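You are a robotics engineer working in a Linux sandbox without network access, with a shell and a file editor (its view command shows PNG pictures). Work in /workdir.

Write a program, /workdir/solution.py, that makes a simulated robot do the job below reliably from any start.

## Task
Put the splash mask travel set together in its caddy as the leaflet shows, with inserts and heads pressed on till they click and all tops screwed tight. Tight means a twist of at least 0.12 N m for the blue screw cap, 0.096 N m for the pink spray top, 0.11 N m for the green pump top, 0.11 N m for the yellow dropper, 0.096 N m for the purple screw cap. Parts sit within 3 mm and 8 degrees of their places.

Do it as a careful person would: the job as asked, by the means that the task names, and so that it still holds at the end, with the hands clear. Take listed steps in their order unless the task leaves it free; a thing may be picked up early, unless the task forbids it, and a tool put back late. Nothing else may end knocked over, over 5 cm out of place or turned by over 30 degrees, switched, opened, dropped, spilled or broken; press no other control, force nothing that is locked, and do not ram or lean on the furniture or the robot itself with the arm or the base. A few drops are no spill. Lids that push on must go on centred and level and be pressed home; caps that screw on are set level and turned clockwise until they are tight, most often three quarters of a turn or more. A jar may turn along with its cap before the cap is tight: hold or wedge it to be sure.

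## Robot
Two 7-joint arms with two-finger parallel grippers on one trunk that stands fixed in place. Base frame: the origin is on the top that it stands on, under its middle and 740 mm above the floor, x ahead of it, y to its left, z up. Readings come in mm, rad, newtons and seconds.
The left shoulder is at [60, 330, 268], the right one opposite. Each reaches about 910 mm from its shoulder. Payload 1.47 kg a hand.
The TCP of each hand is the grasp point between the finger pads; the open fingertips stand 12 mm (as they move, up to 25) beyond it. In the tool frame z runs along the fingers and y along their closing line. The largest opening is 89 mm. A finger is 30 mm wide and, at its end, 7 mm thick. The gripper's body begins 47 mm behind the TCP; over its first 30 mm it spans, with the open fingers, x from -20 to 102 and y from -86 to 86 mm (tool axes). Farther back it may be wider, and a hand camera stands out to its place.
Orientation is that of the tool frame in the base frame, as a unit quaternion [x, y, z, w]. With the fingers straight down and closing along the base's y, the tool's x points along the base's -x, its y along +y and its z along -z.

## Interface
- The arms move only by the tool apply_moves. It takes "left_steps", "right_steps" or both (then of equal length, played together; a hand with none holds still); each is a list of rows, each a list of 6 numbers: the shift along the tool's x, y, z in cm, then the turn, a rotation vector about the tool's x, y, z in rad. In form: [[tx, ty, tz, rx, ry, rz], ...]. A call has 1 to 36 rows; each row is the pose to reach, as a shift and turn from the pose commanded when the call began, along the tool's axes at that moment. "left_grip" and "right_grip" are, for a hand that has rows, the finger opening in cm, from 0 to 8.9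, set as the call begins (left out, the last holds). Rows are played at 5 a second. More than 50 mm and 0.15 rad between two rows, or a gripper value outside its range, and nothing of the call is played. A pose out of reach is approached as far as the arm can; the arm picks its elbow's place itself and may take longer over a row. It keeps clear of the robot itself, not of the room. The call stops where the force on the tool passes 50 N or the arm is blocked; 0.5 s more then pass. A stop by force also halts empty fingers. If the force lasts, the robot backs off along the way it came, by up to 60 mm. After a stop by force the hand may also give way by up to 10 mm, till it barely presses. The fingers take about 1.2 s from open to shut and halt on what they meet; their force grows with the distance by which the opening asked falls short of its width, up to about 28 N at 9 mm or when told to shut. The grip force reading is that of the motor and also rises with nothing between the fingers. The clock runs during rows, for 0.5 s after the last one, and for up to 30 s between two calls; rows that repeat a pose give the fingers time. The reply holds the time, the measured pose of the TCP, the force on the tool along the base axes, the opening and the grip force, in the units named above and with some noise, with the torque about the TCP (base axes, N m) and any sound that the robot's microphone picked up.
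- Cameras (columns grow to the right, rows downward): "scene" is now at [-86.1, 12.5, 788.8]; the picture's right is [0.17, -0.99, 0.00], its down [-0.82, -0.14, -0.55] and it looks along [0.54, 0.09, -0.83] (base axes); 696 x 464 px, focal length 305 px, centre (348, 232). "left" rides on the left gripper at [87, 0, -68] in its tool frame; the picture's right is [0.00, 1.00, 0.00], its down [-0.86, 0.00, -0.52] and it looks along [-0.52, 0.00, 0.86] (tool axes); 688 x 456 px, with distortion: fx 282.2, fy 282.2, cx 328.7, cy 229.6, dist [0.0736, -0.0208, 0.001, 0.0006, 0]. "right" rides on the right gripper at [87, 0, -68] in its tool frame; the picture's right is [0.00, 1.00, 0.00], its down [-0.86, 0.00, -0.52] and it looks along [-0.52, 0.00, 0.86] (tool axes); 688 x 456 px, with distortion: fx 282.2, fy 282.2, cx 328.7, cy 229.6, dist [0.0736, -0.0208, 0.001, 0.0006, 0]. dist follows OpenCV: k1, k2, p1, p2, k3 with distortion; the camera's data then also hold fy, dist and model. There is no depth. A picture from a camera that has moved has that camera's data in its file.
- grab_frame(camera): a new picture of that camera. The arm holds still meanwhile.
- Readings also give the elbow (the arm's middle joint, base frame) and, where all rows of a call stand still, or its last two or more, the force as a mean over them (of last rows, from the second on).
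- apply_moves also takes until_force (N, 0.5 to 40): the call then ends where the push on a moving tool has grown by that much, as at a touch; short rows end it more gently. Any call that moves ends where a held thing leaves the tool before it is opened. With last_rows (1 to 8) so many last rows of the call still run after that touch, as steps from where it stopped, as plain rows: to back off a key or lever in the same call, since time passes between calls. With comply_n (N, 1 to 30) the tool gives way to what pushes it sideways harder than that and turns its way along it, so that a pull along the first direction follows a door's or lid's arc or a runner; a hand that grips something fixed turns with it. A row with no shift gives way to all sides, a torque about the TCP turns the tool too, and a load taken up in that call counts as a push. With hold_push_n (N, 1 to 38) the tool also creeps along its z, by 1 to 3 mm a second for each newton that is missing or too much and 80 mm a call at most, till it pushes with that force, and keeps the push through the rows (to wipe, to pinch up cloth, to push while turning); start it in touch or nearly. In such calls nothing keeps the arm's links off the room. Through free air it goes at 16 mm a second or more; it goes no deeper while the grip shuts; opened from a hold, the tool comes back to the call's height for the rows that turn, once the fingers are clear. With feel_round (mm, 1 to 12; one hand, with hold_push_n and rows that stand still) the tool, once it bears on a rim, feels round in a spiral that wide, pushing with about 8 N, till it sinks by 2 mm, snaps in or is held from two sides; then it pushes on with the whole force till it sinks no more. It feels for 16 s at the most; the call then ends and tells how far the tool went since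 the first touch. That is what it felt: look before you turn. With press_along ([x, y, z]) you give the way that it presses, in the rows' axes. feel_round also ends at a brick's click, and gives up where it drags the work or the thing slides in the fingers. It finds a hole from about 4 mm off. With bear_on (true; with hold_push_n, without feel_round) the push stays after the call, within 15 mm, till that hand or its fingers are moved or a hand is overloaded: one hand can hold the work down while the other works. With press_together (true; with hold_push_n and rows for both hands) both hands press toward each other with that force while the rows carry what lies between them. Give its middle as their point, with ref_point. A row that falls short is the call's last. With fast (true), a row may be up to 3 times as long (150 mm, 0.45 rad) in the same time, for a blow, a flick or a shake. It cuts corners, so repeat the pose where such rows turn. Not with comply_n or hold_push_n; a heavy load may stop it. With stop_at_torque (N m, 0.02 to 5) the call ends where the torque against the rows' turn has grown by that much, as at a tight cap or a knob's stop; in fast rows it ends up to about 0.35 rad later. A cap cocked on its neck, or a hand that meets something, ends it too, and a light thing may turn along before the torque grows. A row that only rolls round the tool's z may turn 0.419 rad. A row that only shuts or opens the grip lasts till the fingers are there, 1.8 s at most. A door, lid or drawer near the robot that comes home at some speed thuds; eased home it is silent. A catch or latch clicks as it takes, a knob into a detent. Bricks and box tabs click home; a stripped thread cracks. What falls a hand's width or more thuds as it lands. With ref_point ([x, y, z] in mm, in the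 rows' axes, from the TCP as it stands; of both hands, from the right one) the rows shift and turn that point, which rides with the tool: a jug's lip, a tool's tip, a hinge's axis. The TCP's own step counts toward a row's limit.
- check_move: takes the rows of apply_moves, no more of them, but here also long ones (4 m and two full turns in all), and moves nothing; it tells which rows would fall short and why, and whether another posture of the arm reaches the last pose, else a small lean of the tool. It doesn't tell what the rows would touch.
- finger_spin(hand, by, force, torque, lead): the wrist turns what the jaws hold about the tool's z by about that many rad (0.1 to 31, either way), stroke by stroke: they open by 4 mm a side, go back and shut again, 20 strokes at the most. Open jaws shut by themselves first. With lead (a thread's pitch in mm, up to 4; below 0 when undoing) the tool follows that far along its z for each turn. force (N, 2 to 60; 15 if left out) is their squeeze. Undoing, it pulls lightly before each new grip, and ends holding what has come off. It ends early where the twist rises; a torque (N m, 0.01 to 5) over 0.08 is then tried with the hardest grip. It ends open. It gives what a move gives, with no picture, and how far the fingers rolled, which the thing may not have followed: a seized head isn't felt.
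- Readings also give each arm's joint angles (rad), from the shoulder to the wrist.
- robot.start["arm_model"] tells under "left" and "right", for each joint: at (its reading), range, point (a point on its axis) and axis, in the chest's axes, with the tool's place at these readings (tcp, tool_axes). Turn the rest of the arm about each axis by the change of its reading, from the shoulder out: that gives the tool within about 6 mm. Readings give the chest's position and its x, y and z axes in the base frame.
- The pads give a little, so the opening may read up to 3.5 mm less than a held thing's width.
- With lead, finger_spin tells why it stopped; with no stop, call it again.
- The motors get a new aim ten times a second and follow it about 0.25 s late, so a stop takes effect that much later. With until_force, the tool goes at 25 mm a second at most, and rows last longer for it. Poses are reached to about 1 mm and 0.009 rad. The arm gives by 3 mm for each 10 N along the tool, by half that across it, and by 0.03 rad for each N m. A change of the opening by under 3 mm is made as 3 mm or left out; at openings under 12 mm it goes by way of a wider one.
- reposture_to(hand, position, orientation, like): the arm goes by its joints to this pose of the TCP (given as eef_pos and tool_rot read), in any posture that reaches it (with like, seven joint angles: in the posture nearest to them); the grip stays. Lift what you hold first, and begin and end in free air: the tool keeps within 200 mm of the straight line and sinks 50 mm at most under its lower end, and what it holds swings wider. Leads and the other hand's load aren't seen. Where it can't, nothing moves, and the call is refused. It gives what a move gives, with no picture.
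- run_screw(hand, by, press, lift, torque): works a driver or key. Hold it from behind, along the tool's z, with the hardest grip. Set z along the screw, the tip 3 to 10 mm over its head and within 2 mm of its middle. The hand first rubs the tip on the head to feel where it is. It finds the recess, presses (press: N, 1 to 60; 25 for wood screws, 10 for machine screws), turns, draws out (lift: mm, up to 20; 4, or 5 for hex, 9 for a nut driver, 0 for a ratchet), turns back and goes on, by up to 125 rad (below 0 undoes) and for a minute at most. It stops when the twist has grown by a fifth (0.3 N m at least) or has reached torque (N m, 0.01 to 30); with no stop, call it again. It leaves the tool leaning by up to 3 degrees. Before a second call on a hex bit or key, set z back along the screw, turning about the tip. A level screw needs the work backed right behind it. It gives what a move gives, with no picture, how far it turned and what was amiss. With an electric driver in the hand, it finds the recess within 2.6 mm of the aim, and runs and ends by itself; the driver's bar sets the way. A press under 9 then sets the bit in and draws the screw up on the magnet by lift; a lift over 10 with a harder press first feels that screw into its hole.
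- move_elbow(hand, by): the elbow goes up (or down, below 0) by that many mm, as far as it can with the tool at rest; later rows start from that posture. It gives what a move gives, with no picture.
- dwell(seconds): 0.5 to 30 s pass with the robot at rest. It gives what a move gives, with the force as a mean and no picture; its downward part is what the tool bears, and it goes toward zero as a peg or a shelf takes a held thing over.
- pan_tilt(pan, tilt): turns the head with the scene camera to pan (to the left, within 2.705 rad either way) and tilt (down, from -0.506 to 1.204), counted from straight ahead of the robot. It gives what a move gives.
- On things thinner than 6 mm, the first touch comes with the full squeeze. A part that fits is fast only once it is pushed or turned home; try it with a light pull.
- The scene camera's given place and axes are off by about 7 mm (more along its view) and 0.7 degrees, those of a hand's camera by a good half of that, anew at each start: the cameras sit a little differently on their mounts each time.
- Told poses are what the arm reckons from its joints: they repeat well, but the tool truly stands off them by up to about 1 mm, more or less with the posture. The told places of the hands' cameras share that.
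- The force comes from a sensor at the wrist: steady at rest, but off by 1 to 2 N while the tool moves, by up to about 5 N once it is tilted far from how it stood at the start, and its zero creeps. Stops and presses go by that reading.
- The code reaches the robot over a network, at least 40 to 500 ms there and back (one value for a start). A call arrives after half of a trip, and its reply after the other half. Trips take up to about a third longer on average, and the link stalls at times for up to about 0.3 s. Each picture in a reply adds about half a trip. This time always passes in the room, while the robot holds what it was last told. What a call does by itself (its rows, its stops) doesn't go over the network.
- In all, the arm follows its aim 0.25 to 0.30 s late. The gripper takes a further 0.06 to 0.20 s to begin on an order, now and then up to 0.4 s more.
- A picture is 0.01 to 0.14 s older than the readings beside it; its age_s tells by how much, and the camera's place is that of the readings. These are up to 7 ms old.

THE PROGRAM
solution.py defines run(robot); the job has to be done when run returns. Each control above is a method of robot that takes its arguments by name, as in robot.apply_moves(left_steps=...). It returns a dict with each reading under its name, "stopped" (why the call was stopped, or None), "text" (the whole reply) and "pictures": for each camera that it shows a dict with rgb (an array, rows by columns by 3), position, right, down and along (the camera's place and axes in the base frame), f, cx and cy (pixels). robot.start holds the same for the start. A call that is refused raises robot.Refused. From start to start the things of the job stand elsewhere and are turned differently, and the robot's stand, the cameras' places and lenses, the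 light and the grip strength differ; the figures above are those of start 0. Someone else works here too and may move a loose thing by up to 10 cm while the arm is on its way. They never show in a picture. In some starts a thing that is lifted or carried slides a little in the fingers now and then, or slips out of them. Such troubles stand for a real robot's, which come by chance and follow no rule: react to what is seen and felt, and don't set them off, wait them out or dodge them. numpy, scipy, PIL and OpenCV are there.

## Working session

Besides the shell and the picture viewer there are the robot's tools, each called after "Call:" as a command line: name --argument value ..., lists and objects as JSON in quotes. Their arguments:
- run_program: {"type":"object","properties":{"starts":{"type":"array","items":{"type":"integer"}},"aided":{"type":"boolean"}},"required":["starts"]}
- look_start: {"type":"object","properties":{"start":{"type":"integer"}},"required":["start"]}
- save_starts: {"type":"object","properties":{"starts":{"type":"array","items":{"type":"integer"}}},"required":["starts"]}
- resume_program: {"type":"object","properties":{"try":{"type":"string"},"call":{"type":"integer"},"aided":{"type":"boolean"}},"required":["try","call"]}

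Start 0 reads:
time: 0.0
left_eef_pos: [351.5, 301.7, 354.5]
left_tool_rot: [-0.002, 1.0, 0.0, 0.0]
left_force: [0.0, 0.0, 0.0]
left_torque: [0.0, 0.0, 0.0]
left_opening: 88.8
left_grip_force: 0.1
left_joint angles: [0.386, -0.639, -0.194, 2.229, -0.115, 1.545, -2.908]
left_elbow: [-60.2, 390.1, 534.1]
right_eef_pos: [665.3, -329.8, 216.1]
right_tool_rot: [0.0, 1.0, 0.0, 0.0]
right_force: [0.0, 0.0, 0.0]
right_torque: [0.0, 0.0, 0.0]
right_opening: 88.8
right_grip_force: 0.1
right_joint angles: [0.812, 0.932, -1.358, 1.381, 0.904, 1.517, 2.662]
right_elbow: [263.9, -190.1, 434.0]
chest position: [-0.3, 0.1, 267.8]
chest axes: [[1.0, 0.0, 0.0], [0.0, 1.0, 0.0], [0.0, 0.0, 1.0]]
head pan, tilt: [0.168, 0.988]
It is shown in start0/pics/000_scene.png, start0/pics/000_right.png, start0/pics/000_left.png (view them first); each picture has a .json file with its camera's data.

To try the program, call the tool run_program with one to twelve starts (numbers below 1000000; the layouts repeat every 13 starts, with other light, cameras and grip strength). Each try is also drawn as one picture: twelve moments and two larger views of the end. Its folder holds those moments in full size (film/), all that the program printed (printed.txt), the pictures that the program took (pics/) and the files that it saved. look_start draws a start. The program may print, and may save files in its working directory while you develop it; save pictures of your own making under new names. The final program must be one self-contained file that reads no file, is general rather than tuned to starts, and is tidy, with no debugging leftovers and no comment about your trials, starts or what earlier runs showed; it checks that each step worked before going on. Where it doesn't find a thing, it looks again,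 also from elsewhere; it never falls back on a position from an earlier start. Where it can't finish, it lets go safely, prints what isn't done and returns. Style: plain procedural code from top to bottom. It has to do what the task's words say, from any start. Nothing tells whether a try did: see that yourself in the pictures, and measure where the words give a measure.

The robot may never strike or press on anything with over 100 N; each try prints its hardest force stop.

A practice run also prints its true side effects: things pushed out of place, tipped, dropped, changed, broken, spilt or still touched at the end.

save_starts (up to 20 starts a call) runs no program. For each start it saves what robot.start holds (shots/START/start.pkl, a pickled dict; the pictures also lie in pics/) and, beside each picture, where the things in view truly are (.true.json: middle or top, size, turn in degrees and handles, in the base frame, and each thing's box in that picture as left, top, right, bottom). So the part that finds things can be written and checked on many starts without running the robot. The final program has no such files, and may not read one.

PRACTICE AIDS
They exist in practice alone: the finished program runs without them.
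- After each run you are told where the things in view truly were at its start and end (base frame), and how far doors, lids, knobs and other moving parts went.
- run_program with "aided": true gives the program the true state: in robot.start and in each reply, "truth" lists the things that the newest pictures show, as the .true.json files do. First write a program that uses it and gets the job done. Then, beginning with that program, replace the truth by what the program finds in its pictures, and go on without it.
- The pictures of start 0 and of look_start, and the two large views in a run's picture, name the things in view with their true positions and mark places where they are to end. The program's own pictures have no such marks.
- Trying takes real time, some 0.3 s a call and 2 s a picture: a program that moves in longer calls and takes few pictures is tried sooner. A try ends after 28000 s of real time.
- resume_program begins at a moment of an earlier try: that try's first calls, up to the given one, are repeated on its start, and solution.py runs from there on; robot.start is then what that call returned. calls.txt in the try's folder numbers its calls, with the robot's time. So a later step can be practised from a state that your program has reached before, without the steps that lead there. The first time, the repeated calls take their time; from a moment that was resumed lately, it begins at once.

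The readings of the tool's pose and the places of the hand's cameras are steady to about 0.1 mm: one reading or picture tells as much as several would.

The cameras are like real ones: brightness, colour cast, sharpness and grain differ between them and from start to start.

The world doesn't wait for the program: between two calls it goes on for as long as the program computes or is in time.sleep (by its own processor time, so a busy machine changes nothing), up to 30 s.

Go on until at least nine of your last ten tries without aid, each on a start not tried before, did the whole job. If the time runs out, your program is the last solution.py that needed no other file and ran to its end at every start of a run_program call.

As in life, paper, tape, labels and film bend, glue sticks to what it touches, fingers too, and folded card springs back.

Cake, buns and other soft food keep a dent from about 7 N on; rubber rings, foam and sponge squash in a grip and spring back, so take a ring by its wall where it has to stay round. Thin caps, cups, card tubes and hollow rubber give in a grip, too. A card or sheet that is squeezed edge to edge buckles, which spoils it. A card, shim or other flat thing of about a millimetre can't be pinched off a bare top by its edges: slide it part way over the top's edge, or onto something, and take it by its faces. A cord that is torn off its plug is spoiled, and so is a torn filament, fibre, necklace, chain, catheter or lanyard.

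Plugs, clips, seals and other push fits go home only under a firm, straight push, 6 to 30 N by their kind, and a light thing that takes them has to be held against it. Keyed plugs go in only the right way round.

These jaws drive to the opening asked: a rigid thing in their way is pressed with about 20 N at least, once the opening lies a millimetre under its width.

```bash
cd /workdir; ls -laR . | head -60; cat start0/pics/*.json; nproc; free -g; python3 -c "import numpy, scipy, cv2, PIL; print(numpy.__version__, scipy.__version__, cv2.__version__, PIL.__version__)"
```

```text
.:
total 16
drwxr-xr-x  4 agent agent 4096 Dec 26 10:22 .
drwxr-xr-x 22 root  root  4096 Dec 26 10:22 ..
drwxr-xr-x  2 agent agent 4096 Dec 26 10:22 pics
drwxr-xr-x  3 agent agent 4096 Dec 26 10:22 start0

./pics:
total 8
drwxr-xr-x 2 agent agent 4096 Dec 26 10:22 .
drwxr-xr-x 4 agent agent 4096 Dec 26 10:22 ..

./start0:
total 12
drwxr-xr-x 3 agent agent 4096 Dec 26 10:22 .
drwxr-xr-x 4 agent agent 4096 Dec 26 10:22 ..
drwxr-xr-x 2 agent agent 4096 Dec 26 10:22 pics

./start0/pics:
total 1296
drwxr-xr-x 2 agent agent   4096 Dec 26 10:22 .
drwxr-xr-x 3 agent agent   4096 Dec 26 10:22 ..
-rw-r--r-- 1 agent agent    269 Jan  1  1970 000_left.json
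-rw-r--r-- 1 agent agent 411066 Jan  1  1970 000_left.png
-rw-r--r-- 1 agent agent    270 Jan  1  1970 000_right.json
-rw-r--r-- 1 agent agent 397951 Jan  1  1970 000_right.png
-rw-r--r-- 1 agent agent    193 Jan  1  1970 000_scene.json
-rw-r--r-- 1 agent agent 489339 Jan  1  1970 000_scene.png
{"position": [265.0, 302.4, 423.3], "right": [-0.0028, 1.0, 0.0005], "down": [0.8561, 0.0022, 0.5168], "along": [0.5168, 0.0019, -0.8561], "f": 282.2, "cx": 328.7, "cy": 229.6, "fy": 282.2, "dist": [0.0736, -0.0208, 0.001, 0.0006, 0], "model": "radial", "age_s": 0.036}{"position": [578.9, -330.4, 284.4], "right": [-0.0005, 1.0, -0.0001], "down": [0.8558, 0.0005, 0.5173], "along": [0.5173, 0.0002, -0.8558], "f": 282.2, "cx": 328.7, "cy": 229.6, "fy": 282.2, "dist": [0.0736, -0.0208, 0.001, 0.0006, 0], "model": "radial", "age_s": 0.02}{"position": [-86.1, 12.5, 788.8], "right": [0.1668, -0.986, 0.0], "down": [-0.8227, -0.1392, -0.5511], "along": [0.5434, 0.0919, -0.8344], "f": 304.8, "cx": 348.0, "cy": 232.0, "age_s": 0.037}2
               total        used        free      shared  buff/cache   available
Mem:               3           0           3           0           0           3
Swap:              0           0           0
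2.3.5 1.16.1 4.12.0 12.3.0
```

View /workdir/start0/pics/000_scene.png

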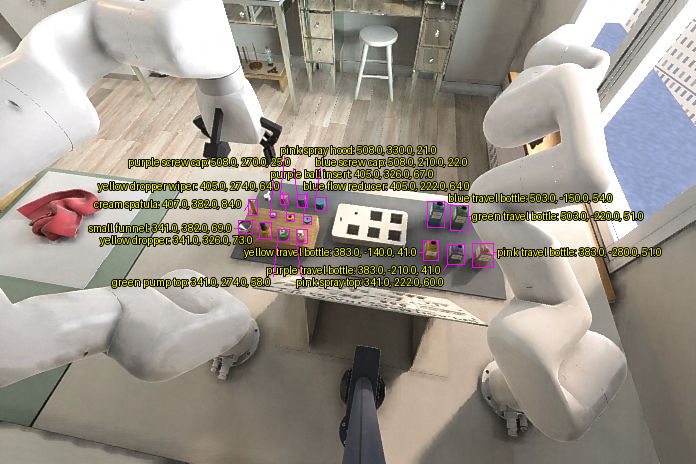

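View /workdir/start0/pics/000_right.png

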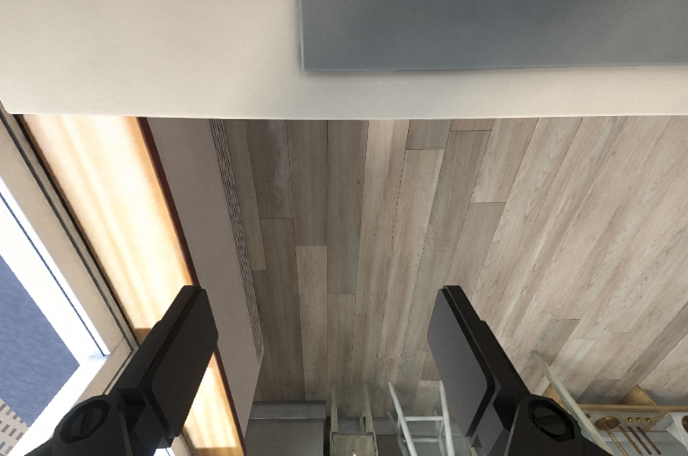

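View /workdir/start0/pics/000_left.png

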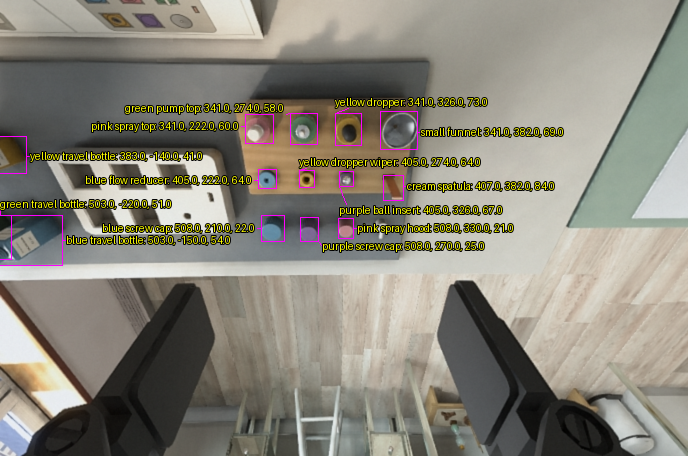

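Call:
save_starts --starts '[0,1,2,3,4,5,6,7,8,9,10,11,12]'

```text
shots/0: start.pkl, pics/000_scene.true.json, pics/000_right.true.json, pics/000_left.true.json
shots/1: start.pkl, pics/000_scene.true.json, pics/000_right.true.json, pics/000_left.true.json
shots/2: start.pkl, pics/000_scene.true.json, pics/000_right.true.json, pics/000_left.true.json
shots/3: start.pkl, pics/000_scene.true.json, pics/000_right.true.json, pics/000_left.true.json
shots/4: start.pkl, pics/000_scene.true.json, pics/000_right.true.json, pics/000_left.true.json
shots/5: start.pkl, pics/000_scene.true.json, pics/000_right.true.json, pics/000_left.true.json
shots/6: start.pkl, pics/000_scene.true.json, pics/000_right.true.json, pics/000_left.true.json
shots/7: start.pkl, pics/000_scene.true.json, pics/000_right.true.json, pics/000_left.true.json
shots/8: start.pkl, pics/000_scene.true.json, pics/000_right.true.json, pics/000_left.true.json
shots/9: start.pkl, pics/000_scene.true.json, pics/000_right.true.json, pics/000_left.true.json
shots/10: start.pkl, pics/000_scene.true.json, pics/000_right.true.json, pics/000_left.true.json
shots/11: start.pkl, pics/000_scene.true.json, pics/000_right.true.json, pics/000_left.true.json
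shots/12: start.pkl, pics/000_scene.true.json, pics/000_right.true.json, pics/000_left.true.json
```

Call:
look_start --start 1

```text
time: 0.0
left_eef_pos: [355.9, 162.8, 355.2]
left_tool_rot: [0.001, 1.0, -0.001, 0.001]
left_force: [0.0, 0.0, 0.0]
left_torque: [0.0, 0.0, 0.0]
left_opening: 88.9
left_grip_force: 0.1
left_joint angles: [0.885, -0.489, -0.278, 2.119, -0.129, 1.496, -2.494]
left_elbow: [11.9, 410.9, 550.0]
right_eef_pos: [377.1, -103.9, 314.4]
right_tool_rot: [0.0, 1.0, -0.001, -0.002]
right_force: [0.0, 0.0, 0.0]
right_torque: [0.0, 0.0, 0.0]
right_opening: 88.9
right_grip_force: 0.0
right_joint angles: [0.942, -0.314, -0.276, 2.1, -0.086, 1.349, -2.443]
right_elbow: [45.9, -373.0, 561.9]
chest position: [-0.1, -0.1, 268.1]
chest axes: [[1.0, -0.0004, 0.0], [0.0004, 1.0, 0.0], [0.0, 0.0, 1.0]]
head pan, tilt: [-0.175, 0.979]
pictures: runs/002_start1/pics/000_scene.png, runs/002_start1/pics/000_right.png, runs/002_start1/pics/000_left.png
```

```bash
cd /workdir; cat shots/0/pics/000_scene.true.json; echo; python3 -c "
import pickle
d=pickle.load(open('shots/0/start.pkl','rb'))
for k,v in d.items():
    if k=='pictures':
        for c,p in v.items():
            print(c,{a:(b.shape if a=='rgb' else b) for a,b in p.items()})
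    else: print(k,':',v)
"
```

```text
{"time_s": 0.0, "things": [{"name": "blue travel bottle", "centre": [503.0, -150.0, 54.0], "size": [34.0, 34.0, 92.0], "yaw": 90.0, "tilt": 0, "foot_top_z": [8.0, 100.0], "box": [427, 201, 444, 227]}, {"name": "pink travel bottle", "centre": [383.0, -280.0, 51.0], "size": [34.0, 34.0, 86.0], "yaw": 90.0, "tilt": 0, "foot_top_z": [8.0, 94.0], "box": [472, 243, 493, 267]}, {"name": "green travel bottle", "centre": [503.0, -220.0, 51.0], "size": [34.0, 34.0, 86.0], "yaw": 90.0, "tilt": 0, "foot_top_z": [8.0, 94.0], "box": [450, 205, 468, 230]}, {"name": "yellow travel bottle", "centre": [383.0, -140.0, 41.0], "size": [34.0, 34.0, 66.0], "yaw": 90.0, "tilt": 0, "foot_top_z": [8.0, 74.0], "box": [423, 240, 438, 260]}, {"name": "purple travel bottle", "centre": [383.0, -210.0, 41.0], "size": [34.0, 34.0, 66.0], "yaw": 90.0, "tilt": 0, "foot_top_z": [8.0, 74.0], "box": [447, 244, 464, 264]}, {"name": "small funnel", "centre": [341.0, 382.0, 69.0], "size": [38.0, 38.0, 50.0], "yaw": 90.0, "tilt": 0, "foot_top_z": [44.0, 94.0], "box": [238, 220, 252, 233]}, {"name": "cream spatula", "centre": [407.0, 382.0, 84.0], "size": [12.0, 4.0, 80.0], "yaw": 90.0, "tilt": 2, "foot_top_z": [44.0, 124.0], "box": [248, 199, 257, 215]}, {"name": "blue flow reducer", "centre": [405.0, 222.0, 64.0], "size": [23.0, 23.0, 16.0], "yaw": 90.0, "tilt": 0, "foot_top_z": [56.0, 72.0], "box": [303, 216, 311, 224]}, {"name": "yellow dropper wiper", "centre": [405.0, 274.0, 64.0], "size": [20.0, 20.0, 16.0], "yaw": 90.0, "tilt": 0, "foot_top_z": [56.0, 72.0], "box": [286, 214, 294, 221]}, {"name": "purple ball insert", "centre": [405.0, 326.0, 67.0], "size": [18.0, 18.0, 22.0], "yaw": 90.0, "tilt": 0, "foot_top_z": [56.0, 78.0], "box": [270, 212, 276, 218]}, {"name":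 "blue screw cap", "centre": [508.0, 210.0, 22.0], "size": [32.0, 32.0, 27.0], "yaw": 90.0, "tilt": 0, "foot_top_z": [8.0, 35.0], "box": [315, 197, 326, 210]}, {"name": "pink spray top", "centre": [341.0, 222.0, 60.0], "size": [28.0, 28.0, 87.0], "yaw": 90.0, "tilt": 0, "foot_top_z": [16.0, 103.0], "box": [296, 229, 307, 243]}, {"name": "green pump top", "centre": [341.0, 274.0, 58.0], "size": [30.0, 30.0, 83.0], "yaw": 90.0, "tilt": 0, "foot_top_z": [16.0, 99.0], "box": [277, 229, 289, 241]}, {"name": "yellow dropper", "centre": [341.0, 326.0, 73.0], "size": [29.0, 29.0, 90.0], "yaw": 90.0, "tilt": 0, "foot_top_z": [28.0, 118.0], "box": [259, 222, 271, 238]}, {"name": "purple screw cap", "centre": [508.0, 270.0, 25.0], "size": [27.0, 27.0, 33.0], "yaw": 90.0, "tilt": 0, "foot_top_z": [8.0, 41.0], "box": [297, 194, 307, 207]}, {"name": "pink spray hood", "centre": [508.0, 330.0, 21.0], "size": [23.0, 23.0, 26.0], "yaw": 90.0, "tilt": 0, "foot_top_z": [8.0, 34.0], "box": [280, 194, 288, 204]}]}
stopped : None
text : time: 0.0
left_eef_pos: [351.5, 301.7, 354.5]
left_tool_rot: [-0.002, 1.0, 0.0, 0.0]
left_force: [0.0, 0.0, 0.0]
left_torque: [0.0, 0.0, 0.0]
left_opening: 88.8
left_grip_force: 0.1
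left_joint angles: [0.386, -0.639, -0.194, 2.229, -0.115, 1.545, -2.908]
left_elbow: [-60.2, 390.1, 534.1]
right_eef_pos: [665.3, -329.8, 216.1]
right_tool_rot: [0.0, 1.0, 0.0, 0.0]
right_force: [0.0, 0.0, 0.0]
right_torque: [0.0, 0.0, 0.0]
right_opening: 88.8
right_grip_force: 0.1
right_joint angles: [0.812, 0.932, -1.358, 1.381, 0.904, 1.517, 2.662]
right_elbow: [263.9, -190.1, 434.0]
chest position: [-0.3, 0.1, 267.8]
chest axes: [[1.0, 0.0, 0.0], [0.0, 1.0, 0.0], [0.0, 0.0, 1.0]]
head pan, tilt: [0.168, 0.988]
time : 0.0
left_eef_pos : [351.5, 301.7, 354.5]
left_tool_rot : [-0.002, 1.0, 0.0, 0.0]
left_force : [0.0, 0.0, 0.0]
left_torque : [0.0, 0.0, 0.0]
left_opening : 88.8
left_grip_force : 0.1
left_joint angles : [0.386, -0.639, -0.194, 2.229, -0.115, 1.545, -2.908]
left_elbow : [-60.2, 390.1, 534.1]
right_eef_pos : [665.3, -329.8, 216.1]
right_tool_rot : [0.0, 1.0, 0.0, 0.0]
right_force : [0.0, 0.0, 0.0]
right_torque : [0.0, 0.0, 0.0]
right_opening : 88.8
right_grip_force : 0.1
right_joint angles : [0.812, 0.932, -1.358, 1.381, 0.904, 1.517, 2.662]
right_elbow : [263.9, -190.1, 434.0]
chest position : [-0.3, 0.1, 267.8]
chest axes : [[1.0, 0.0, 0.0], [0.0, 1.0, 0.0], [0.0, 0.0, 1.0]]
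head pan, tilt : [0.168, 0.988]
scene {'position': array([-86.1,  12.5, 788.8]), 'right': array([ 0.1668, -0.986 ,  0.    ]), 'down': array([-0.8227, -0.1392, -0.5511]), 'along': array([ 0.5434,  0.0919, -0.8344]), 'f': 304.8, 'cx': 348.0, 'cy': 232.0, 'age_s': 0.037, 'rgb': (464, 696, 3)}
right {'position': array([ 578.9, -330.4,  284.4]), 'right': array([-5.e-04,  1.e+00, -1.e-04]), 'down': array([8.558e-01, 5.000e-04, 5.173e-01]), 'along': array([ 5.173e-01,  2.000e-04, -8.558e-01]), 'f': 282.2, 'cx': 328.7, 'cy': 229.6, 'fy': 282.2, 'dist': array([ 0.0736, -0.0208,  0.001 ,  0.0006,  0.    ]), 'model': 'radial', 'age_s': 0.02, 'rgb': (456, 688, 3)}
left {'position': array([265. , 302.4, 423.3]), 'right': array([-2.8e-03,  1.0e+00,  5.0e-04]), 'down': array([0.8561, 0.0022, 0.5168]), 'along': array([ 0.5168,  0.0019, -0.8561]), 'f': 282.2, 'cx': 328.7, 'cy': 229.6, 'fy': 282.2, 'dist': array([ 0.0736, -0.0208,  0.001 ,  0.0006,  0.    ]), 'model': 'radial', 'age_s': 0.036, 'rgb': (456, 688, 3)}
arm_model : {'left': {'at': [0.38572, -0.63862, -0.1946, 2.22809, -0.11606, 1.54392, -2.90685], 'range': [[-3.05433, 3.05433], [-2.02458, 2.05949], [-3.05433, 3.05433], [-0.05236, 3.15905], [-3.05433, 3.05433], [-1.65806, 3.10669], [-3.05433, 3.05433]], 'point': [[60.0, 330.0, 0.0], [60.0, 330.0, 0.0], [-101.8, 395.7, 235.3], [-59.7, 389.5, 266.0], [277.6, 319.0, 333.5], [277.6, 319.0, 333.5], [351.5, 301.6, 236.5]], 'axis': [[0.0, 0.0, -1.0], [0.3761, 0.9266, 0.0], [0.5523, -0.2242, -0.8029], [0.2252, 0.9675, -0.1152], [-0.9729, 0.2298, 0.0276], [0.2299, 0.9732, 0.0005], [0.0005, -0.0006, 1.0]], 'slides': [False, False, False, False, False, False, False], 'tcp': [351.5, 301.7, 86.7], 'tool_axes': [[-1.0, -0.0028, 0.0005], [-0.0028, 1.0, 0.0006], [-0.0005, 0.0006, -1.0]]}, 'right':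 {'at': [0.81088, 0.93288, -1.35734, 1.37986, 0.9046, 1.51634, 2.66163], 'range': [[-3.05433, 3.05433], [-2.02458, 2.05949], [-3.05433, 3.05433], [-0.05236, 3.15905], [-3.05433, 3.05433], [-1.65806, 3.10669], [-3.05433, 3.05433]], 'point': [[60.0, -330.0, 0.0], [60.0, -330.0, 0.0], [222.1, -159.4, 174.5], [263.9, -189.9, 165.6], [597.7, -294.8, 194.9], [597.7, -294.8, 194.9], [665.2, -329.9, 98.0]], 'axis': [[0.0, 0.0, 1.0], [-0.7249, 0.6889, 0.0], [0.5534, 0.5823, 0.5956], [0.2474, 0.5679, -0.7851], [0.8859, -0.4606, -0.054], [0.4613, 0.8872, 0.0], [0.0004, -0.0002, -1.0]], 'slides': [False, False, False, False, False, False, False], 'tcp': [665.3, -329.9, -51.8], 'tool_axes': [[-1.0, -0.0005, -0.0004], [-0.0005, 1.0, -0.0002], [0.0004, -0.0002, -1.0]]}}
```

```bash
cd /workdir; mkdir -p dev; python3 -c "
from PIL import Image
ims=[Image.open(f'shots/{i}/pics/000_scene.png') for i in range(13)]
for k in range(0,13,4):
    W=Image.new('RGB',(696*2,464*2))
    for j,im in enumerate(ims[k:k+4]): W.paste(im,((j%2)*696,(j//2)*464))
    W.save(f'dev/scenes{k}.png')
"
```

```text
(no output)
```

View /workdir/dev/scenes0.png

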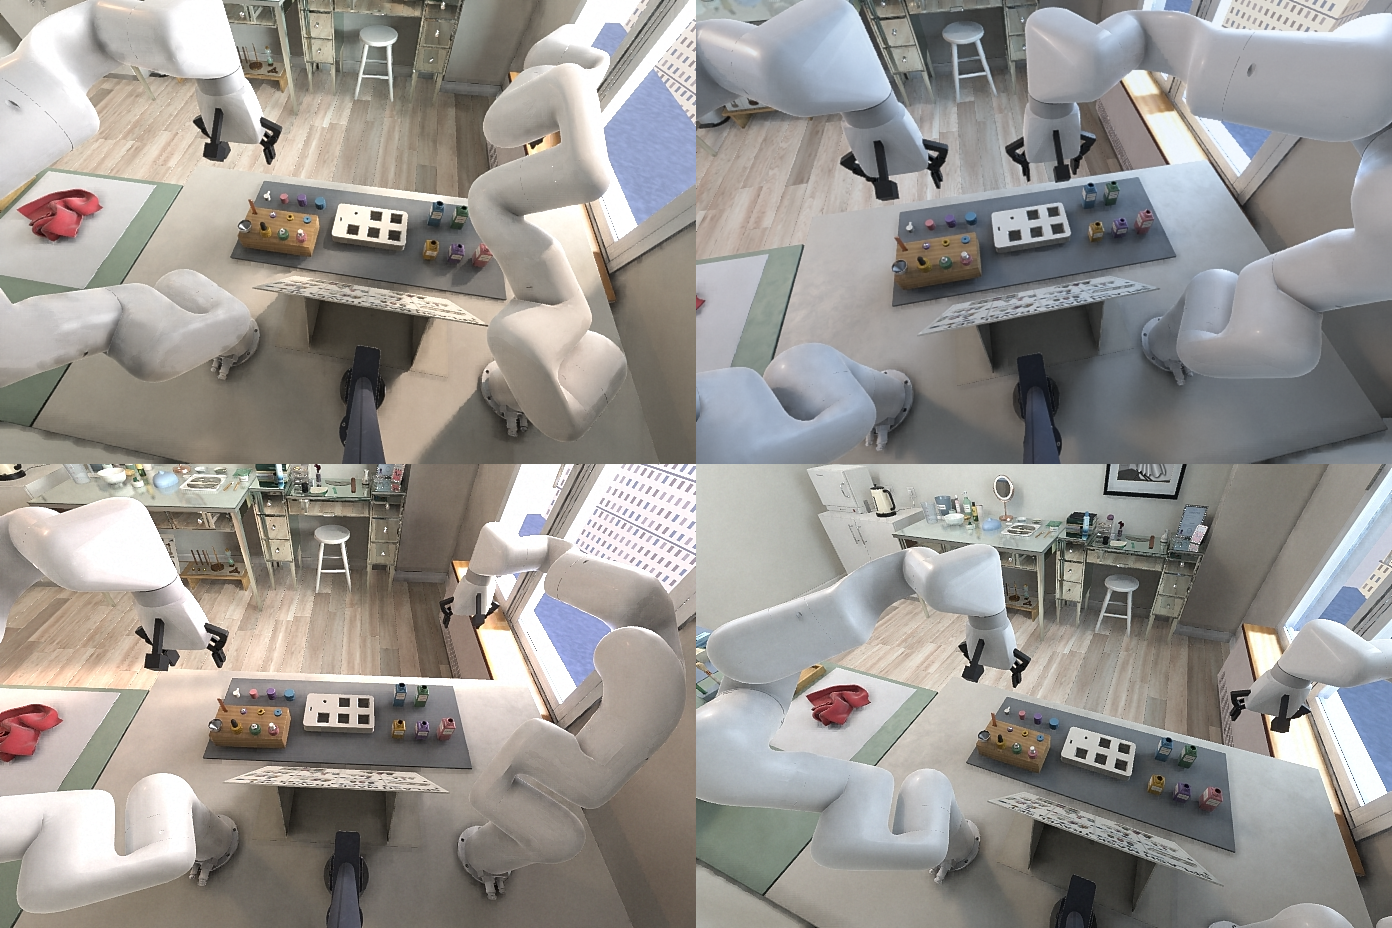

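View /workdir/dev/scenes4.png

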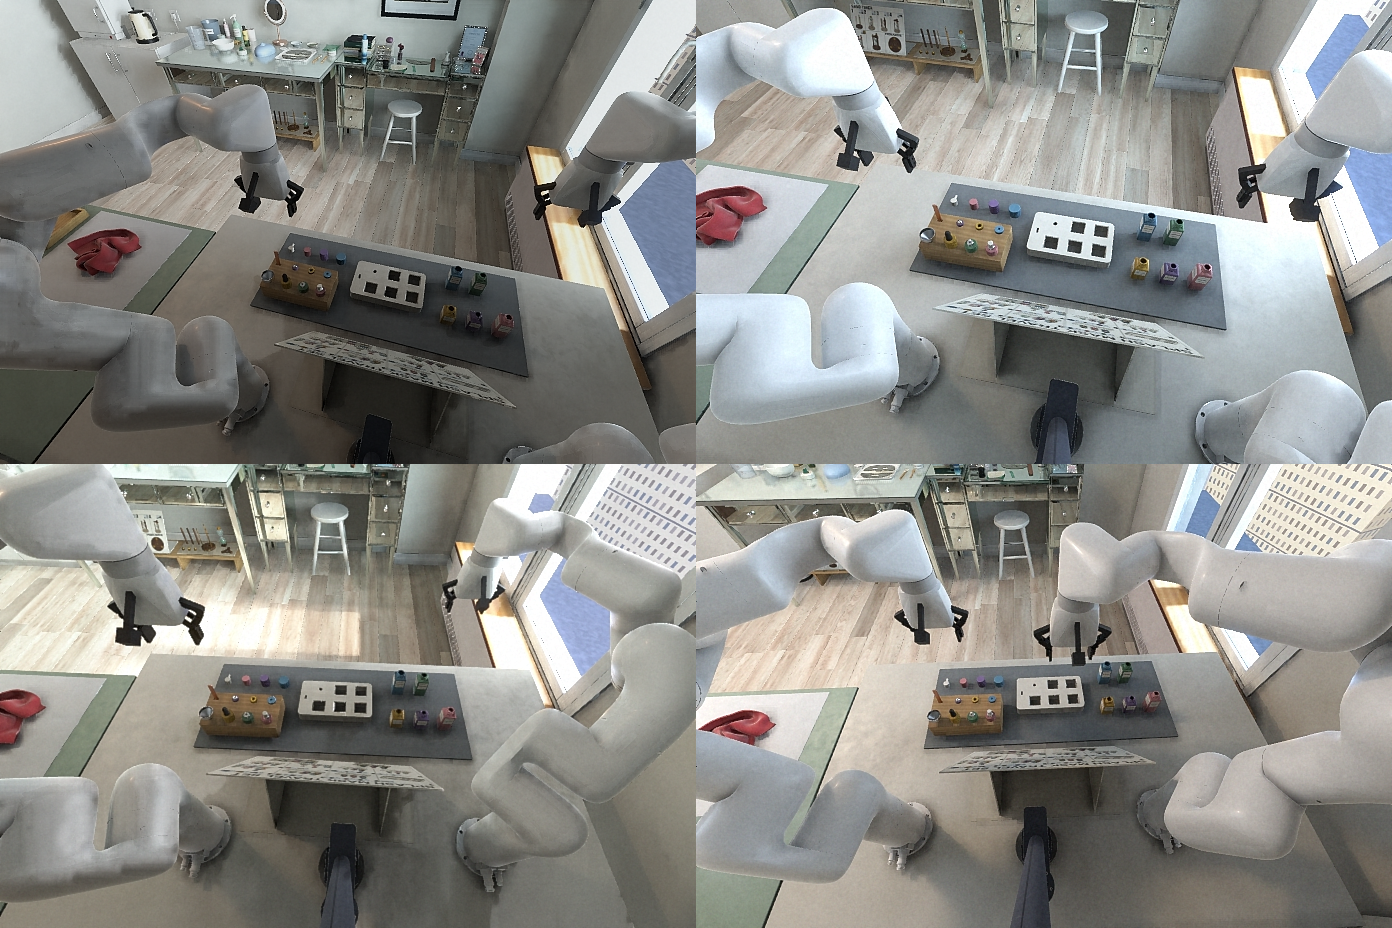

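```bash
cd /workdir; python3 -c "
import json,pickle
for i in range(13):
    T={}
    for c in ['scene','left','right']:
        for t in json.load(open(f'shots/{i}/pics/000_{c}.true.json'))['things']: T[t['name']]=t
    d=pickle.load(open(f'shots/{i}/start.pkl','rb'))
    print(i, d['left_eef_pos'], d['right_eef_pos'], d['chest position'])
    print('  '+'; '.join(f\"{n.replace('travel ','')} {[int(x) for x in t['centre']]} {t['yaw']:.0f}\" for n,t in T.items()))
"
```

```text
0 [351.5, 301.7, 354.5] [665.3, -329.8, 216.1] [-0.3, 0.1, 267.8]
  blue bottle [503, -150, 54] 90; pink bottle [383, -280, 51] 90; green bottle [503, -220, 51] 90; yellow bottle [383, -140, 41] 90; purple bottle [383, -210, 41] 90; small funnel [341, 382, 69] 90; cream spatula [407, 382, 84] 90; blue flow reducer [405, 222, 64] 90; yellow dropper wiper [405, 274, 64] 90; purple ball insert [405, 326, 67] 90; blue screw cap [508, 210, 22] 90; pink spray top [341, 222, 60] 90; green pump top [341, 274, 58] 90; yellow dropper [341, 326, 73] 90; purple screw cap [508, 270, 25] 90; pink spray hood [508, 330, 21] 90
1 [355.9, 162.8, 355.2] [377.1, -103.9, 314.4] [-0.1, -0.1, 268.1]
  blue bottle [503, -250, 54] 90; pink bottle [383, -380, 51] 90; green bottle [503, -320, 51] 90; yellow bottle [383, -240, 41] 90; purple bottle [383, -310, 41] 90; small funnel [341, 282, 69] 90; cream spatula [407, 282, 84] 90; blue flow reducer [405, 122, 64] 90; yellow dropper wiper [405, 174, 64] 90; purple ball insert [405, 226, 67] 90; blue screw cap [508, 110, 22] 90; pink spray top [341, 122, 60] 90; green pump top [341, 174, 58] 90; yellow dropper [341, 226, 73] 90; purple screw cap [508, 170, 25] 90; pink spray hood [508, 230, 21] 90
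2 [331.2, 322.7, 364.2] [664.8, -330.8, 215.6] [0.1, 0.2, 267.8]
  blue bottle [503, -150, 54] 90; pink bottle [383, -280, 51] 90; green bottle [503, -220, 51] 90; yellow bottle [383, -140, 41] 90; purple bottle [383, -210, 41] 90; small funnel [341, 382, 69] 90; cream spatula [407, 382, 84] 90; blue flow reducer [405, 222, 64] 90; yellow dropper wiper [405, 274, 64] 90; purple ball insert [405, 326, 67] 90; blue screw cap [508, 210, 22] 90; pink spray top [341, 222, 60] 90; green pump top [341, 274, 58] 90; yellow dropper [341, 326, 73] 90; purple screw cap [508, 270, 25] 90; pink spray hood [508, 330, 21] 90
3 [349.6, 303.3, 353.4] [549.7, -330.3, 216.1] [-0.0, -0.1, 268.1]
  blue bottle [503, -150, 54] 90; pink bottle [383, -280, 51] 90; green bottle [503, -220, 51] 90; yellow bottle [383, -140, 41] 90; purple bottle [383, -210, 41] 90; small funnel [341, 382, 69] 90; cream spatula [407, 382, 84] 90; blue flow reducer [405, 222, 64] 90; yellow dropper wiper [405, 274, 64] 90; purple ball insert [405, 326, 67] 90; blue screw cap [508, 210, 22] 90; pink spray top [341, 222, 60] 90; green pump top [341, 274, 58] 90; yellow dropper [341, 326, 73] 90; purple screw cap [508, 270, 25] 90; pink spray hood [508, 330, 21] 90
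4 [405.4, 347.3, 312.6] [549.6, -330.3, 312.6] [0.3, -0.0, 268.1]
  blue bottle [503, -150, 54] 90; pink bottle [383, -280, 51] 90; green bottle [503, -220, 51] 90; yellow bottle [383, -140, 41] 90; purple bottle [383, -210, 41] 90; small funnel [341, 382, 69] 90; cream spatula [407, 382, 84] 90; blue flow reducer [405, 222, 64] 90; yellow dropper wiper [405, 274, 64] 90; purple ball insert [405, 326, 67] 90; blue screw cap [508, 210, 22] 90; pink spray top [341, 222, 60] 90; green pump top [341, 274, 58] 90; yellow dropper [341, 326, 73] 90; purple screw cap [508, 270, 25] 90; pink spray hood [508, 330, 21] 90
5 [391.5, 437.5, 273.7] [433.7, -329.8, 273.1] [-0.0, 0.1, 268.0]
  blue bottle [503, -150, 54] 90; pink bottle [383, -280, 51] 90; green bottle [503, -220, 51] 90; yellow bottle [383, -140, 41] 90; purple bottle [383, -210, 41] 90; small funnel [341, 382, 69] 90; cream spatula [407, 382, 84] 90; blue flow reducer [405, 222, 64] 90; yellow dropper wiper [405, 274, 64] 90; purple ball insert [405, 326, 67] 90; blue screw cap [508, 210, 22] 90; pink spray top [341, 222, 60] 90; green pump top [341, 274, 58] 90; yellow dropper [341, 326, 73] 90; purple screw cap [508, 270, 25] 90; pink spray hood [508, 330, 21] 90
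6 [355.9, 354.6, 358.1] [665.3, -330.3, 216.2] [-0.1, -0.1, 268.0]
  blue bottle [503, -150, 54] 90; pink bottle [383, -280, 51] 90; green bottle [503, -220, 51] 90; yellow bottle [383, -140, 41] 90; purple bottle [383, -210, 41] 90; small funnel [341, 382, 69] 90; cream spatula [407, 382, 84] 90; blue flow reducer [405, 222, 64] 90; yellow dropper wiper [405, 274, 64] 90; purple ball insert [405, 326, 67] 90; blue screw cap [508, 210, 22] 90; pink spray top [341, 222, 60] 90; green pump top [341, 274, 58] 90; yellow dropper [341, 326, 73] 90; purple screw cap [508, 270, 25] 90; pink spray hood [508, 330, 21] 90
7 [464.9, 225.3, 281.4] [378.9, -100.5, 291.1] [0.0, 0.1, 267.9]
  blue bottle [503, -250, 54] 90; pink bottle [383, -380, 51] 90; green bottle [503, -320, 51] 90; yellow bottle [383, -240, 41] 90; purple bottle [383, -310, 41] 90; small funnel [341, 282, 69] 90; cream spatula [407, 282, 84] 90; blue flow reducer [405, 122, 64] 90; yellow dropper wiper [405, 174, 64] 90; purple ball insert [405, 226, 67] 90; blue screw cap [508, 110, 22] 90; pink spray top [341, 122, 60] 90; green pump top [341, 174, 58] 90; yellow dropper [341, 226, 73] 90; purple screw cap [508, 170, 25] 90; pink spray hood [508, 230, 21] 90
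8 [369.4, 278.0, 327.2] [665.0, -329.8, 216.1] [-0.1, 0.0, 268.1]
  blue bottle [503, -150, 54] 90; pink bottle [383, -280, 51] 90; green bottle [503, -220, 51] 90; yellow bottle [383, -140, 41] 90; purple bottle [383, -210, 41] 90; small funnel [341, 382, 69] 90; cream spatula [407, 382, 84] 90; blue flow reducer [405, 222, 64] 90; yellow dropper wiper [405, 274, 64] 90; purple ball insert [405, 326, 67] 90; blue screw cap [508, 210, 22] 90; pink spray top [341, 222, 60] 90; green pump top [341, 274, 58] 90; yellow dropper [341, 326, 73] 90; purple screw cap [508, 270, 25] 90; pink spray hood [508, 330, 21] 90
9 [469.4, 266.5, 277.2] [434.6, -158.7, 300.2] [0.1, 0.1, 267.9]
  blue bottle [503, -250, 54] 90; pink bottle [383, -380, 51] 90; green bottle [503, -320, 51] 90; yellow bottle [383, -240, 41] 90; purple bottle [383, -310, 41] 90; small funnel [341, 282, 69] 90; cream spatula [407, 282, 84] 90; blue flow reducer [405, 122, 64] 90; yellow dropper wiper [405, 174, 64] 90; purple ball insert [405, 226, 67] 90; blue screw cap [508, 110, 22] 90; pink spray top [341, 122, 60] 90; green pump top [341, 174, 58] 90; yellow dropper [341, 226, 73] 90; purple screw cap [508, 170, 25] 90; pink spray hood [508, 230, 21] 90
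10 [405.8, 313.3, 274.3] [497.9, -27.0, 274.3] [-0.1, 0.0, 268.1]
  blue bottle [503, -150, 54] 90; pink bottle [383, -280, 51] 90; green bottle [503, -220, 51] 90; yellow bottle [383, -140, 41] 90; purple bottle [383, -210, 41] 90; small funnel [341, 382, 69] 90; cream spatula [407, 382, 84] 90; blue flow reducer [405, 222, 64] 90; yellow dropper wiper [405, 274, 64] 90; purple ball insert [405, 326, 67] 90; blue screw cap [508, 210, 22] 90; pink spray top [341, 222, 60] 90; green pump top [341, 274, 58] 90; yellow dropper [341, 326, 73] 90; purple screw cap [508, 270, 25] 90; pink spray hood [508, 330, 21] 90
11 [387.6, 367.1, 315.9] [665.3, -329.9, 216.2] [0.0, -0.1, 267.7]
  blue bottle [503, -150, 54] 90; pink bottle [383, -280, 51] 90; green bottle [503, -220, 51] 90; yellow bottle [383, -140, 41] 90; purple bottle [383, -210, 41] 90; small funnel [341, 382, 69] 90; cream spatula [407, 382, 84] 90; blue flow reducer [405, 222, 64] 90; yellow dropper wiper [405, 274, 64] 90; purple ball insert [405, 326, 67] 90; blue screw cap [508, 210, 22] 90; pink spray top [341, 222, 60] 90; green pump top [341, 274, 58] 90; yellow dropper [341, 326, 73] 90; purple screw cap [508, 270, 25] 90; pink spray hood [508, 330, 21] 90
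12 [345.3, 308.5, 363.9] [665.2, -329.9, 216.3] [-0.1, 0.0, 267.9]
  blue bottle [503, -150, 54] 90; pink bottle [383, -280, 51] 90; green bottle [503, -220, 51] 90; yellow bottle [383, -140, 41] 90; purple bottle [383, -210, 41] 90; small funnel [341, 382, 69] 90; cream spatula [407, 382, 84] 90; blue flow reducer [405, 222, 64] 90; yellow dropper wiper [405, 274, 64] 90; purple ball insert [405, 326, 67] 90; blue screw cap [508, 210, 22] 90; pink spray top [341, 222, 60] 90; green pump top [341, 274, 58] 90; yellow dropper [341, 326, 73] 90; purple screw cap [508, 270, 25] 90; pink spray hood [508, 330, 21] 90
```

```bash
cd /workdir; cat > dev/cam.py <<'EOF'
import numpy as np, json, cv2, pickle
from PIL import Image
def load(p):
    c=json.load(open(p.replace('.png','.json')))
    for k in ('position','right','down','along'): c[k]=np.array(c[k],float)
    c['rgb']=np.array(Image.open(p).convert('RGB'))
    return c
def KD(c):
    return np.array([[c['f'],0,c['cx']],[0,c.get('fy',c['f']),c['cy']],[0,0,1.]]), np.array(c.get('dist',[0,0,0,0,0]),float)
def Rm(c): return np.array([c['right'],c['down'],c['along']])
def proj(c,P):
    P=np.atleast_2d(np.array(P,float)); K,D=KD(c)
    q=(P-c['position'])@Rm(c).T
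    return cv2.projectPoints(q,np.zeros(3),np.zeros(3),K,D)[0].reshape(-1,2)
def ray(c,uv):
    K,D=KD(c); n=cv2.undistortPoints(np.array(uv,float).reshape(-1,1,2),K,D).reshape(-1,2)
    d=np.c_[n,np.ones(len(n))]@Rm(c); return d/np.linalg.norm(d,axis=1)[:,None]
def onz(c,uv,z):
    d=ray(c,uv); return c['position']+d*((z-c['position'][2])/d[:,2])[:,None]
def tri(obs):
    A=np.zeros((3,3));b=np.zeros(3)
    for c,uv in obs:
        d=ray(c,uv)[0]; M=np.eye(3)-np.outer(d,d); A+=M; b+=M@c['position']
    return np.linalg.solve(A,b)
EOF
python3 -c "
from PIL import Image
ims=[Image.open(f'shots/{i}/pics/000_left.png') for i in [0,1,2,7]]
W=Image.new('RGB',(688*2,456*2))
for j,im in enumerate(ims): W.paste(im,((j%2)*688,(j//2)*456))
W.save('dev/a.png')
im=Image.open('shots/5/pics/000_scene.png').crop((190,160,560,440)).resize((1480,1120),Image.LANCZOS); im.save('dev/b.png')
"
```

```text
(no output)
```

View /workdir/dev/a.png

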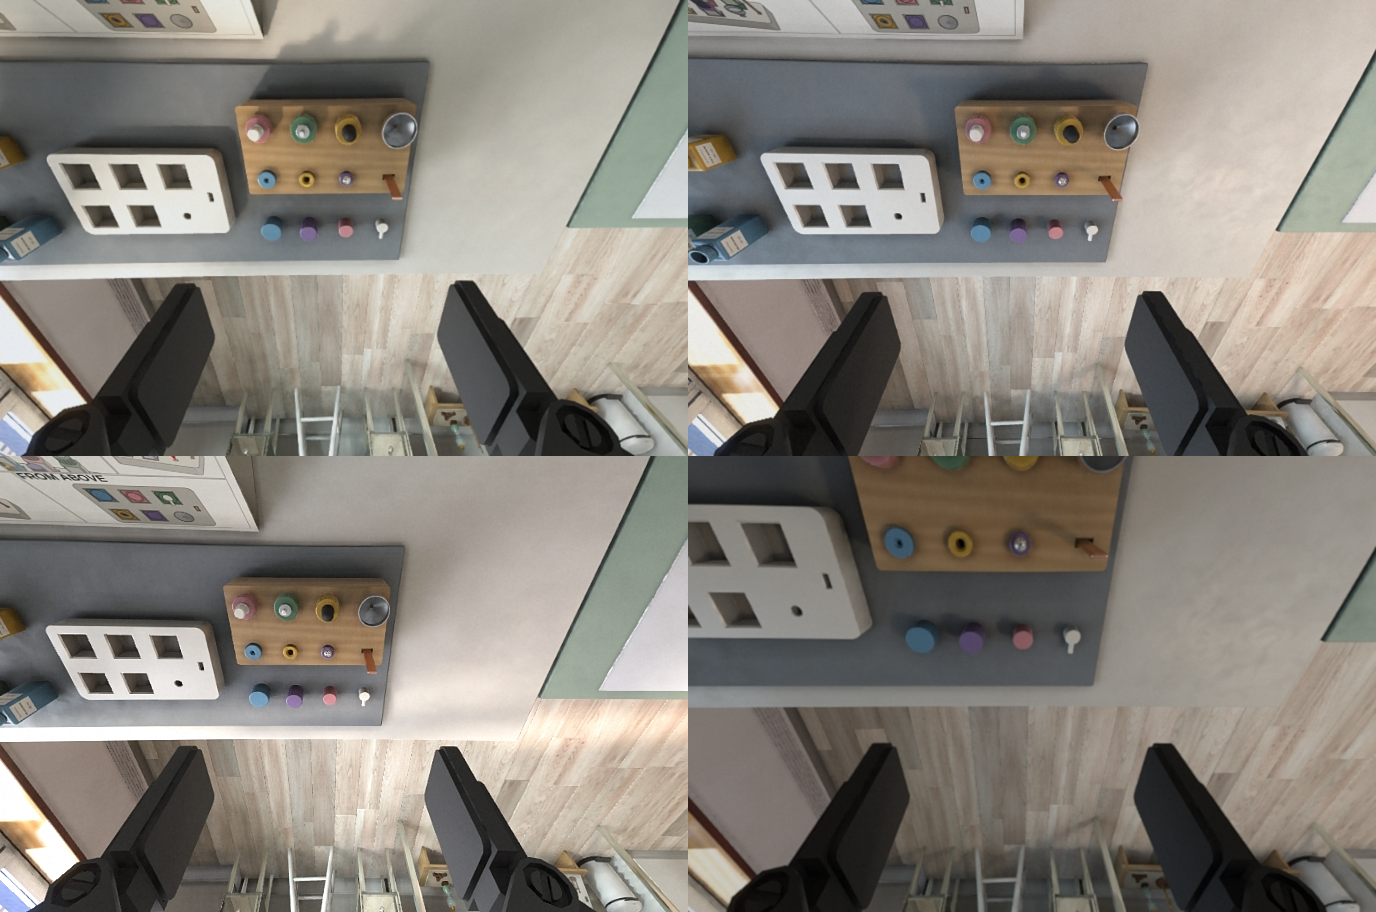

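View /workdir/dev/b.png

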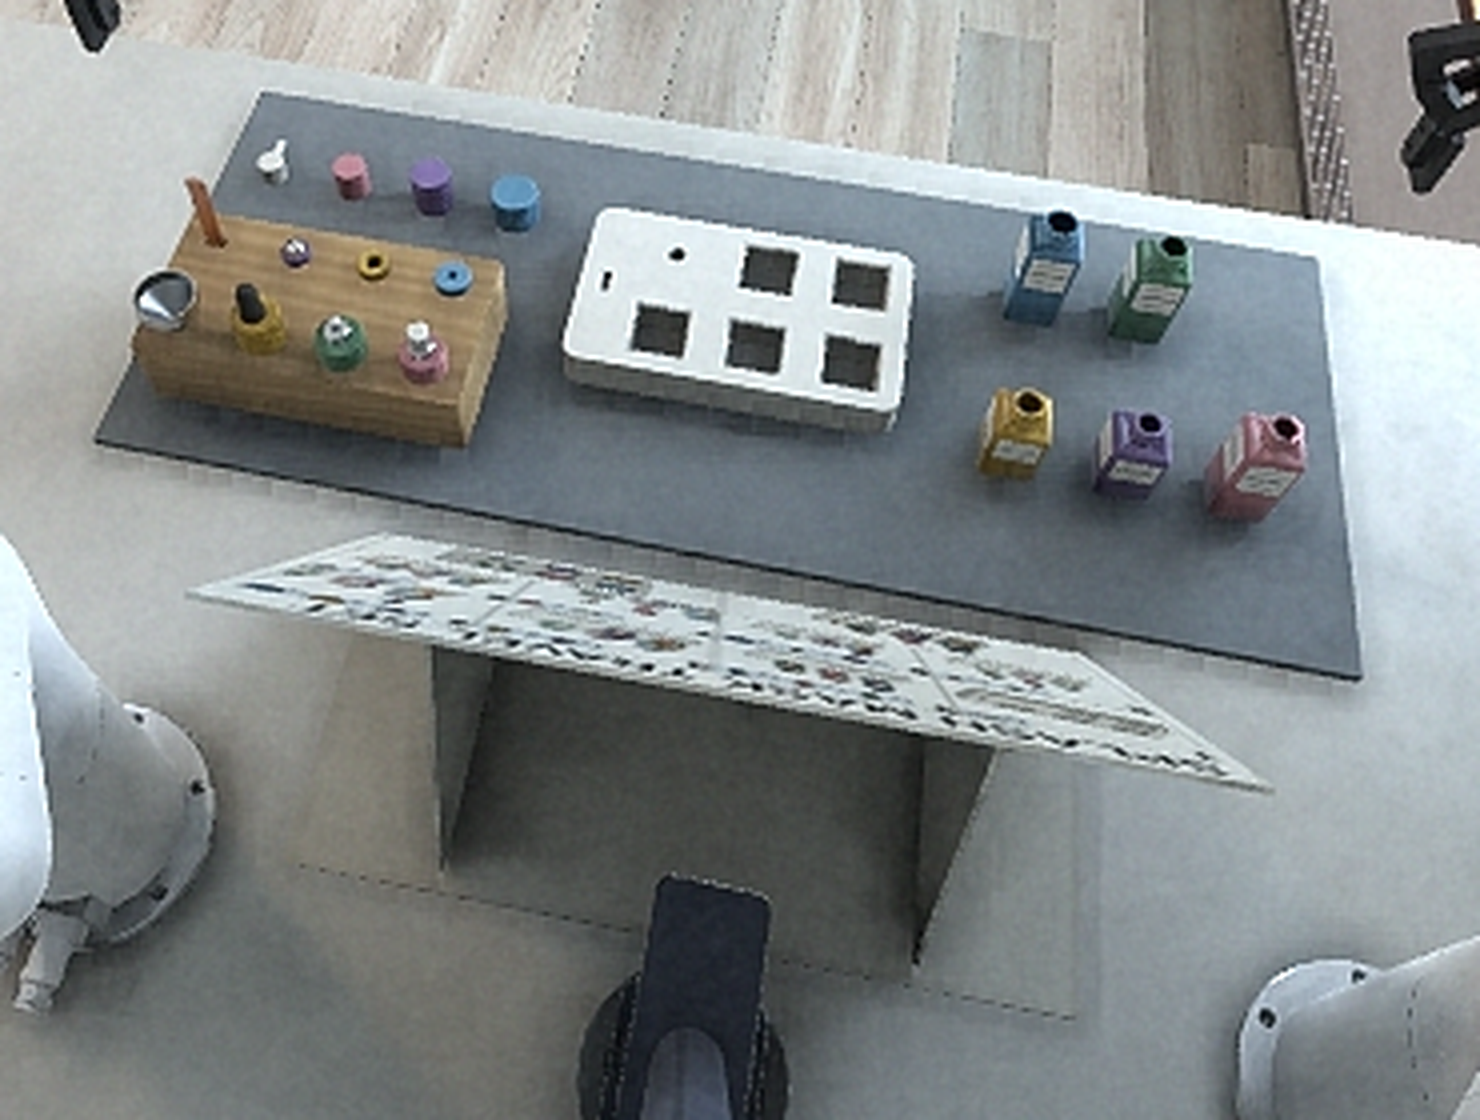

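```bash
cd /workdir; python3 -c "
import sys; sys.path.insert(0,'dev')
from cam import *
np.set_printoptions(precision=1,suppress=True)
c=load('shots/5/pics/000_scene.png')
def p(u,v): return (190+u/4-.375,160+v/4-.375)
print('leaf bottom',onz(c,[p(375,535),p(1080,652)],0))
for z in (200,230,260,290): print('top',z,onz(c,[p(187,595),p(1275,790)],z))
print('mat',onz(c,[p(95,440),p(262,92),p(1320,258),p(1362,675)],8))
for z in (30,40,50): print('caddy',z,onz(c,[p(660,330),p(755,347),p(850,365),p(770,268),p(862,285),p(677,255),p(607,281)],z))
"
```

```text
leaf bottom [[ 251.4  242.8    0. ]
 [ 257.8 -187.8    0. ]]
top 200 [[ 122.1  259.9  200. ]
 [ 126.3 -216.7  200. ]]
top 230 [[ 111.7  247.4  230. ]
 [ 115.7 -205.   230. ]]
top 260 [[ 101.2  235.   260. ]
 [ 105.  -193.2  260. ]]
top 290 [[  90.7  222.5  290. ]
 [  94.3 -181.5  290. ]]
mat [[ 277.9  436.8    8. ]
 [ 588.5  435.3    8. ]
 [ 577.7 -349.7    8. ]
 [ 271.2 -346.     8. ]]
caddy 30 [[415.6  93.1  30. ]
 [414.3  29.8  30. ]
 [412.1 -32.6  30. ]
 [479.6  28.7  30. ]
 [477.2 -34.1  30. ]
 [478.5  92.7  30. ]
 [448.  135.3  30. ]]
caddy 40 [[409.1  92.1  40. ]
 [407.7  29.6  40. ]
 [405.6 -32.   40. ]
 [472.2  28.5  40. ]
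 [469.8 -33.5  40. ]
 [471.1  91.6  40. ]
 [441.  133.8  40. ]]
caddy 50 [[402.5  91.   50. ]
 [401.2  29.4  50. ]
 [399.1 -31.4  50. ]
 [464.8  28.3  50. ]
 [462.5 -32.9  50. ]
 [463.7  90.6  50. ]
 [434.  132.2  50. ]]
```

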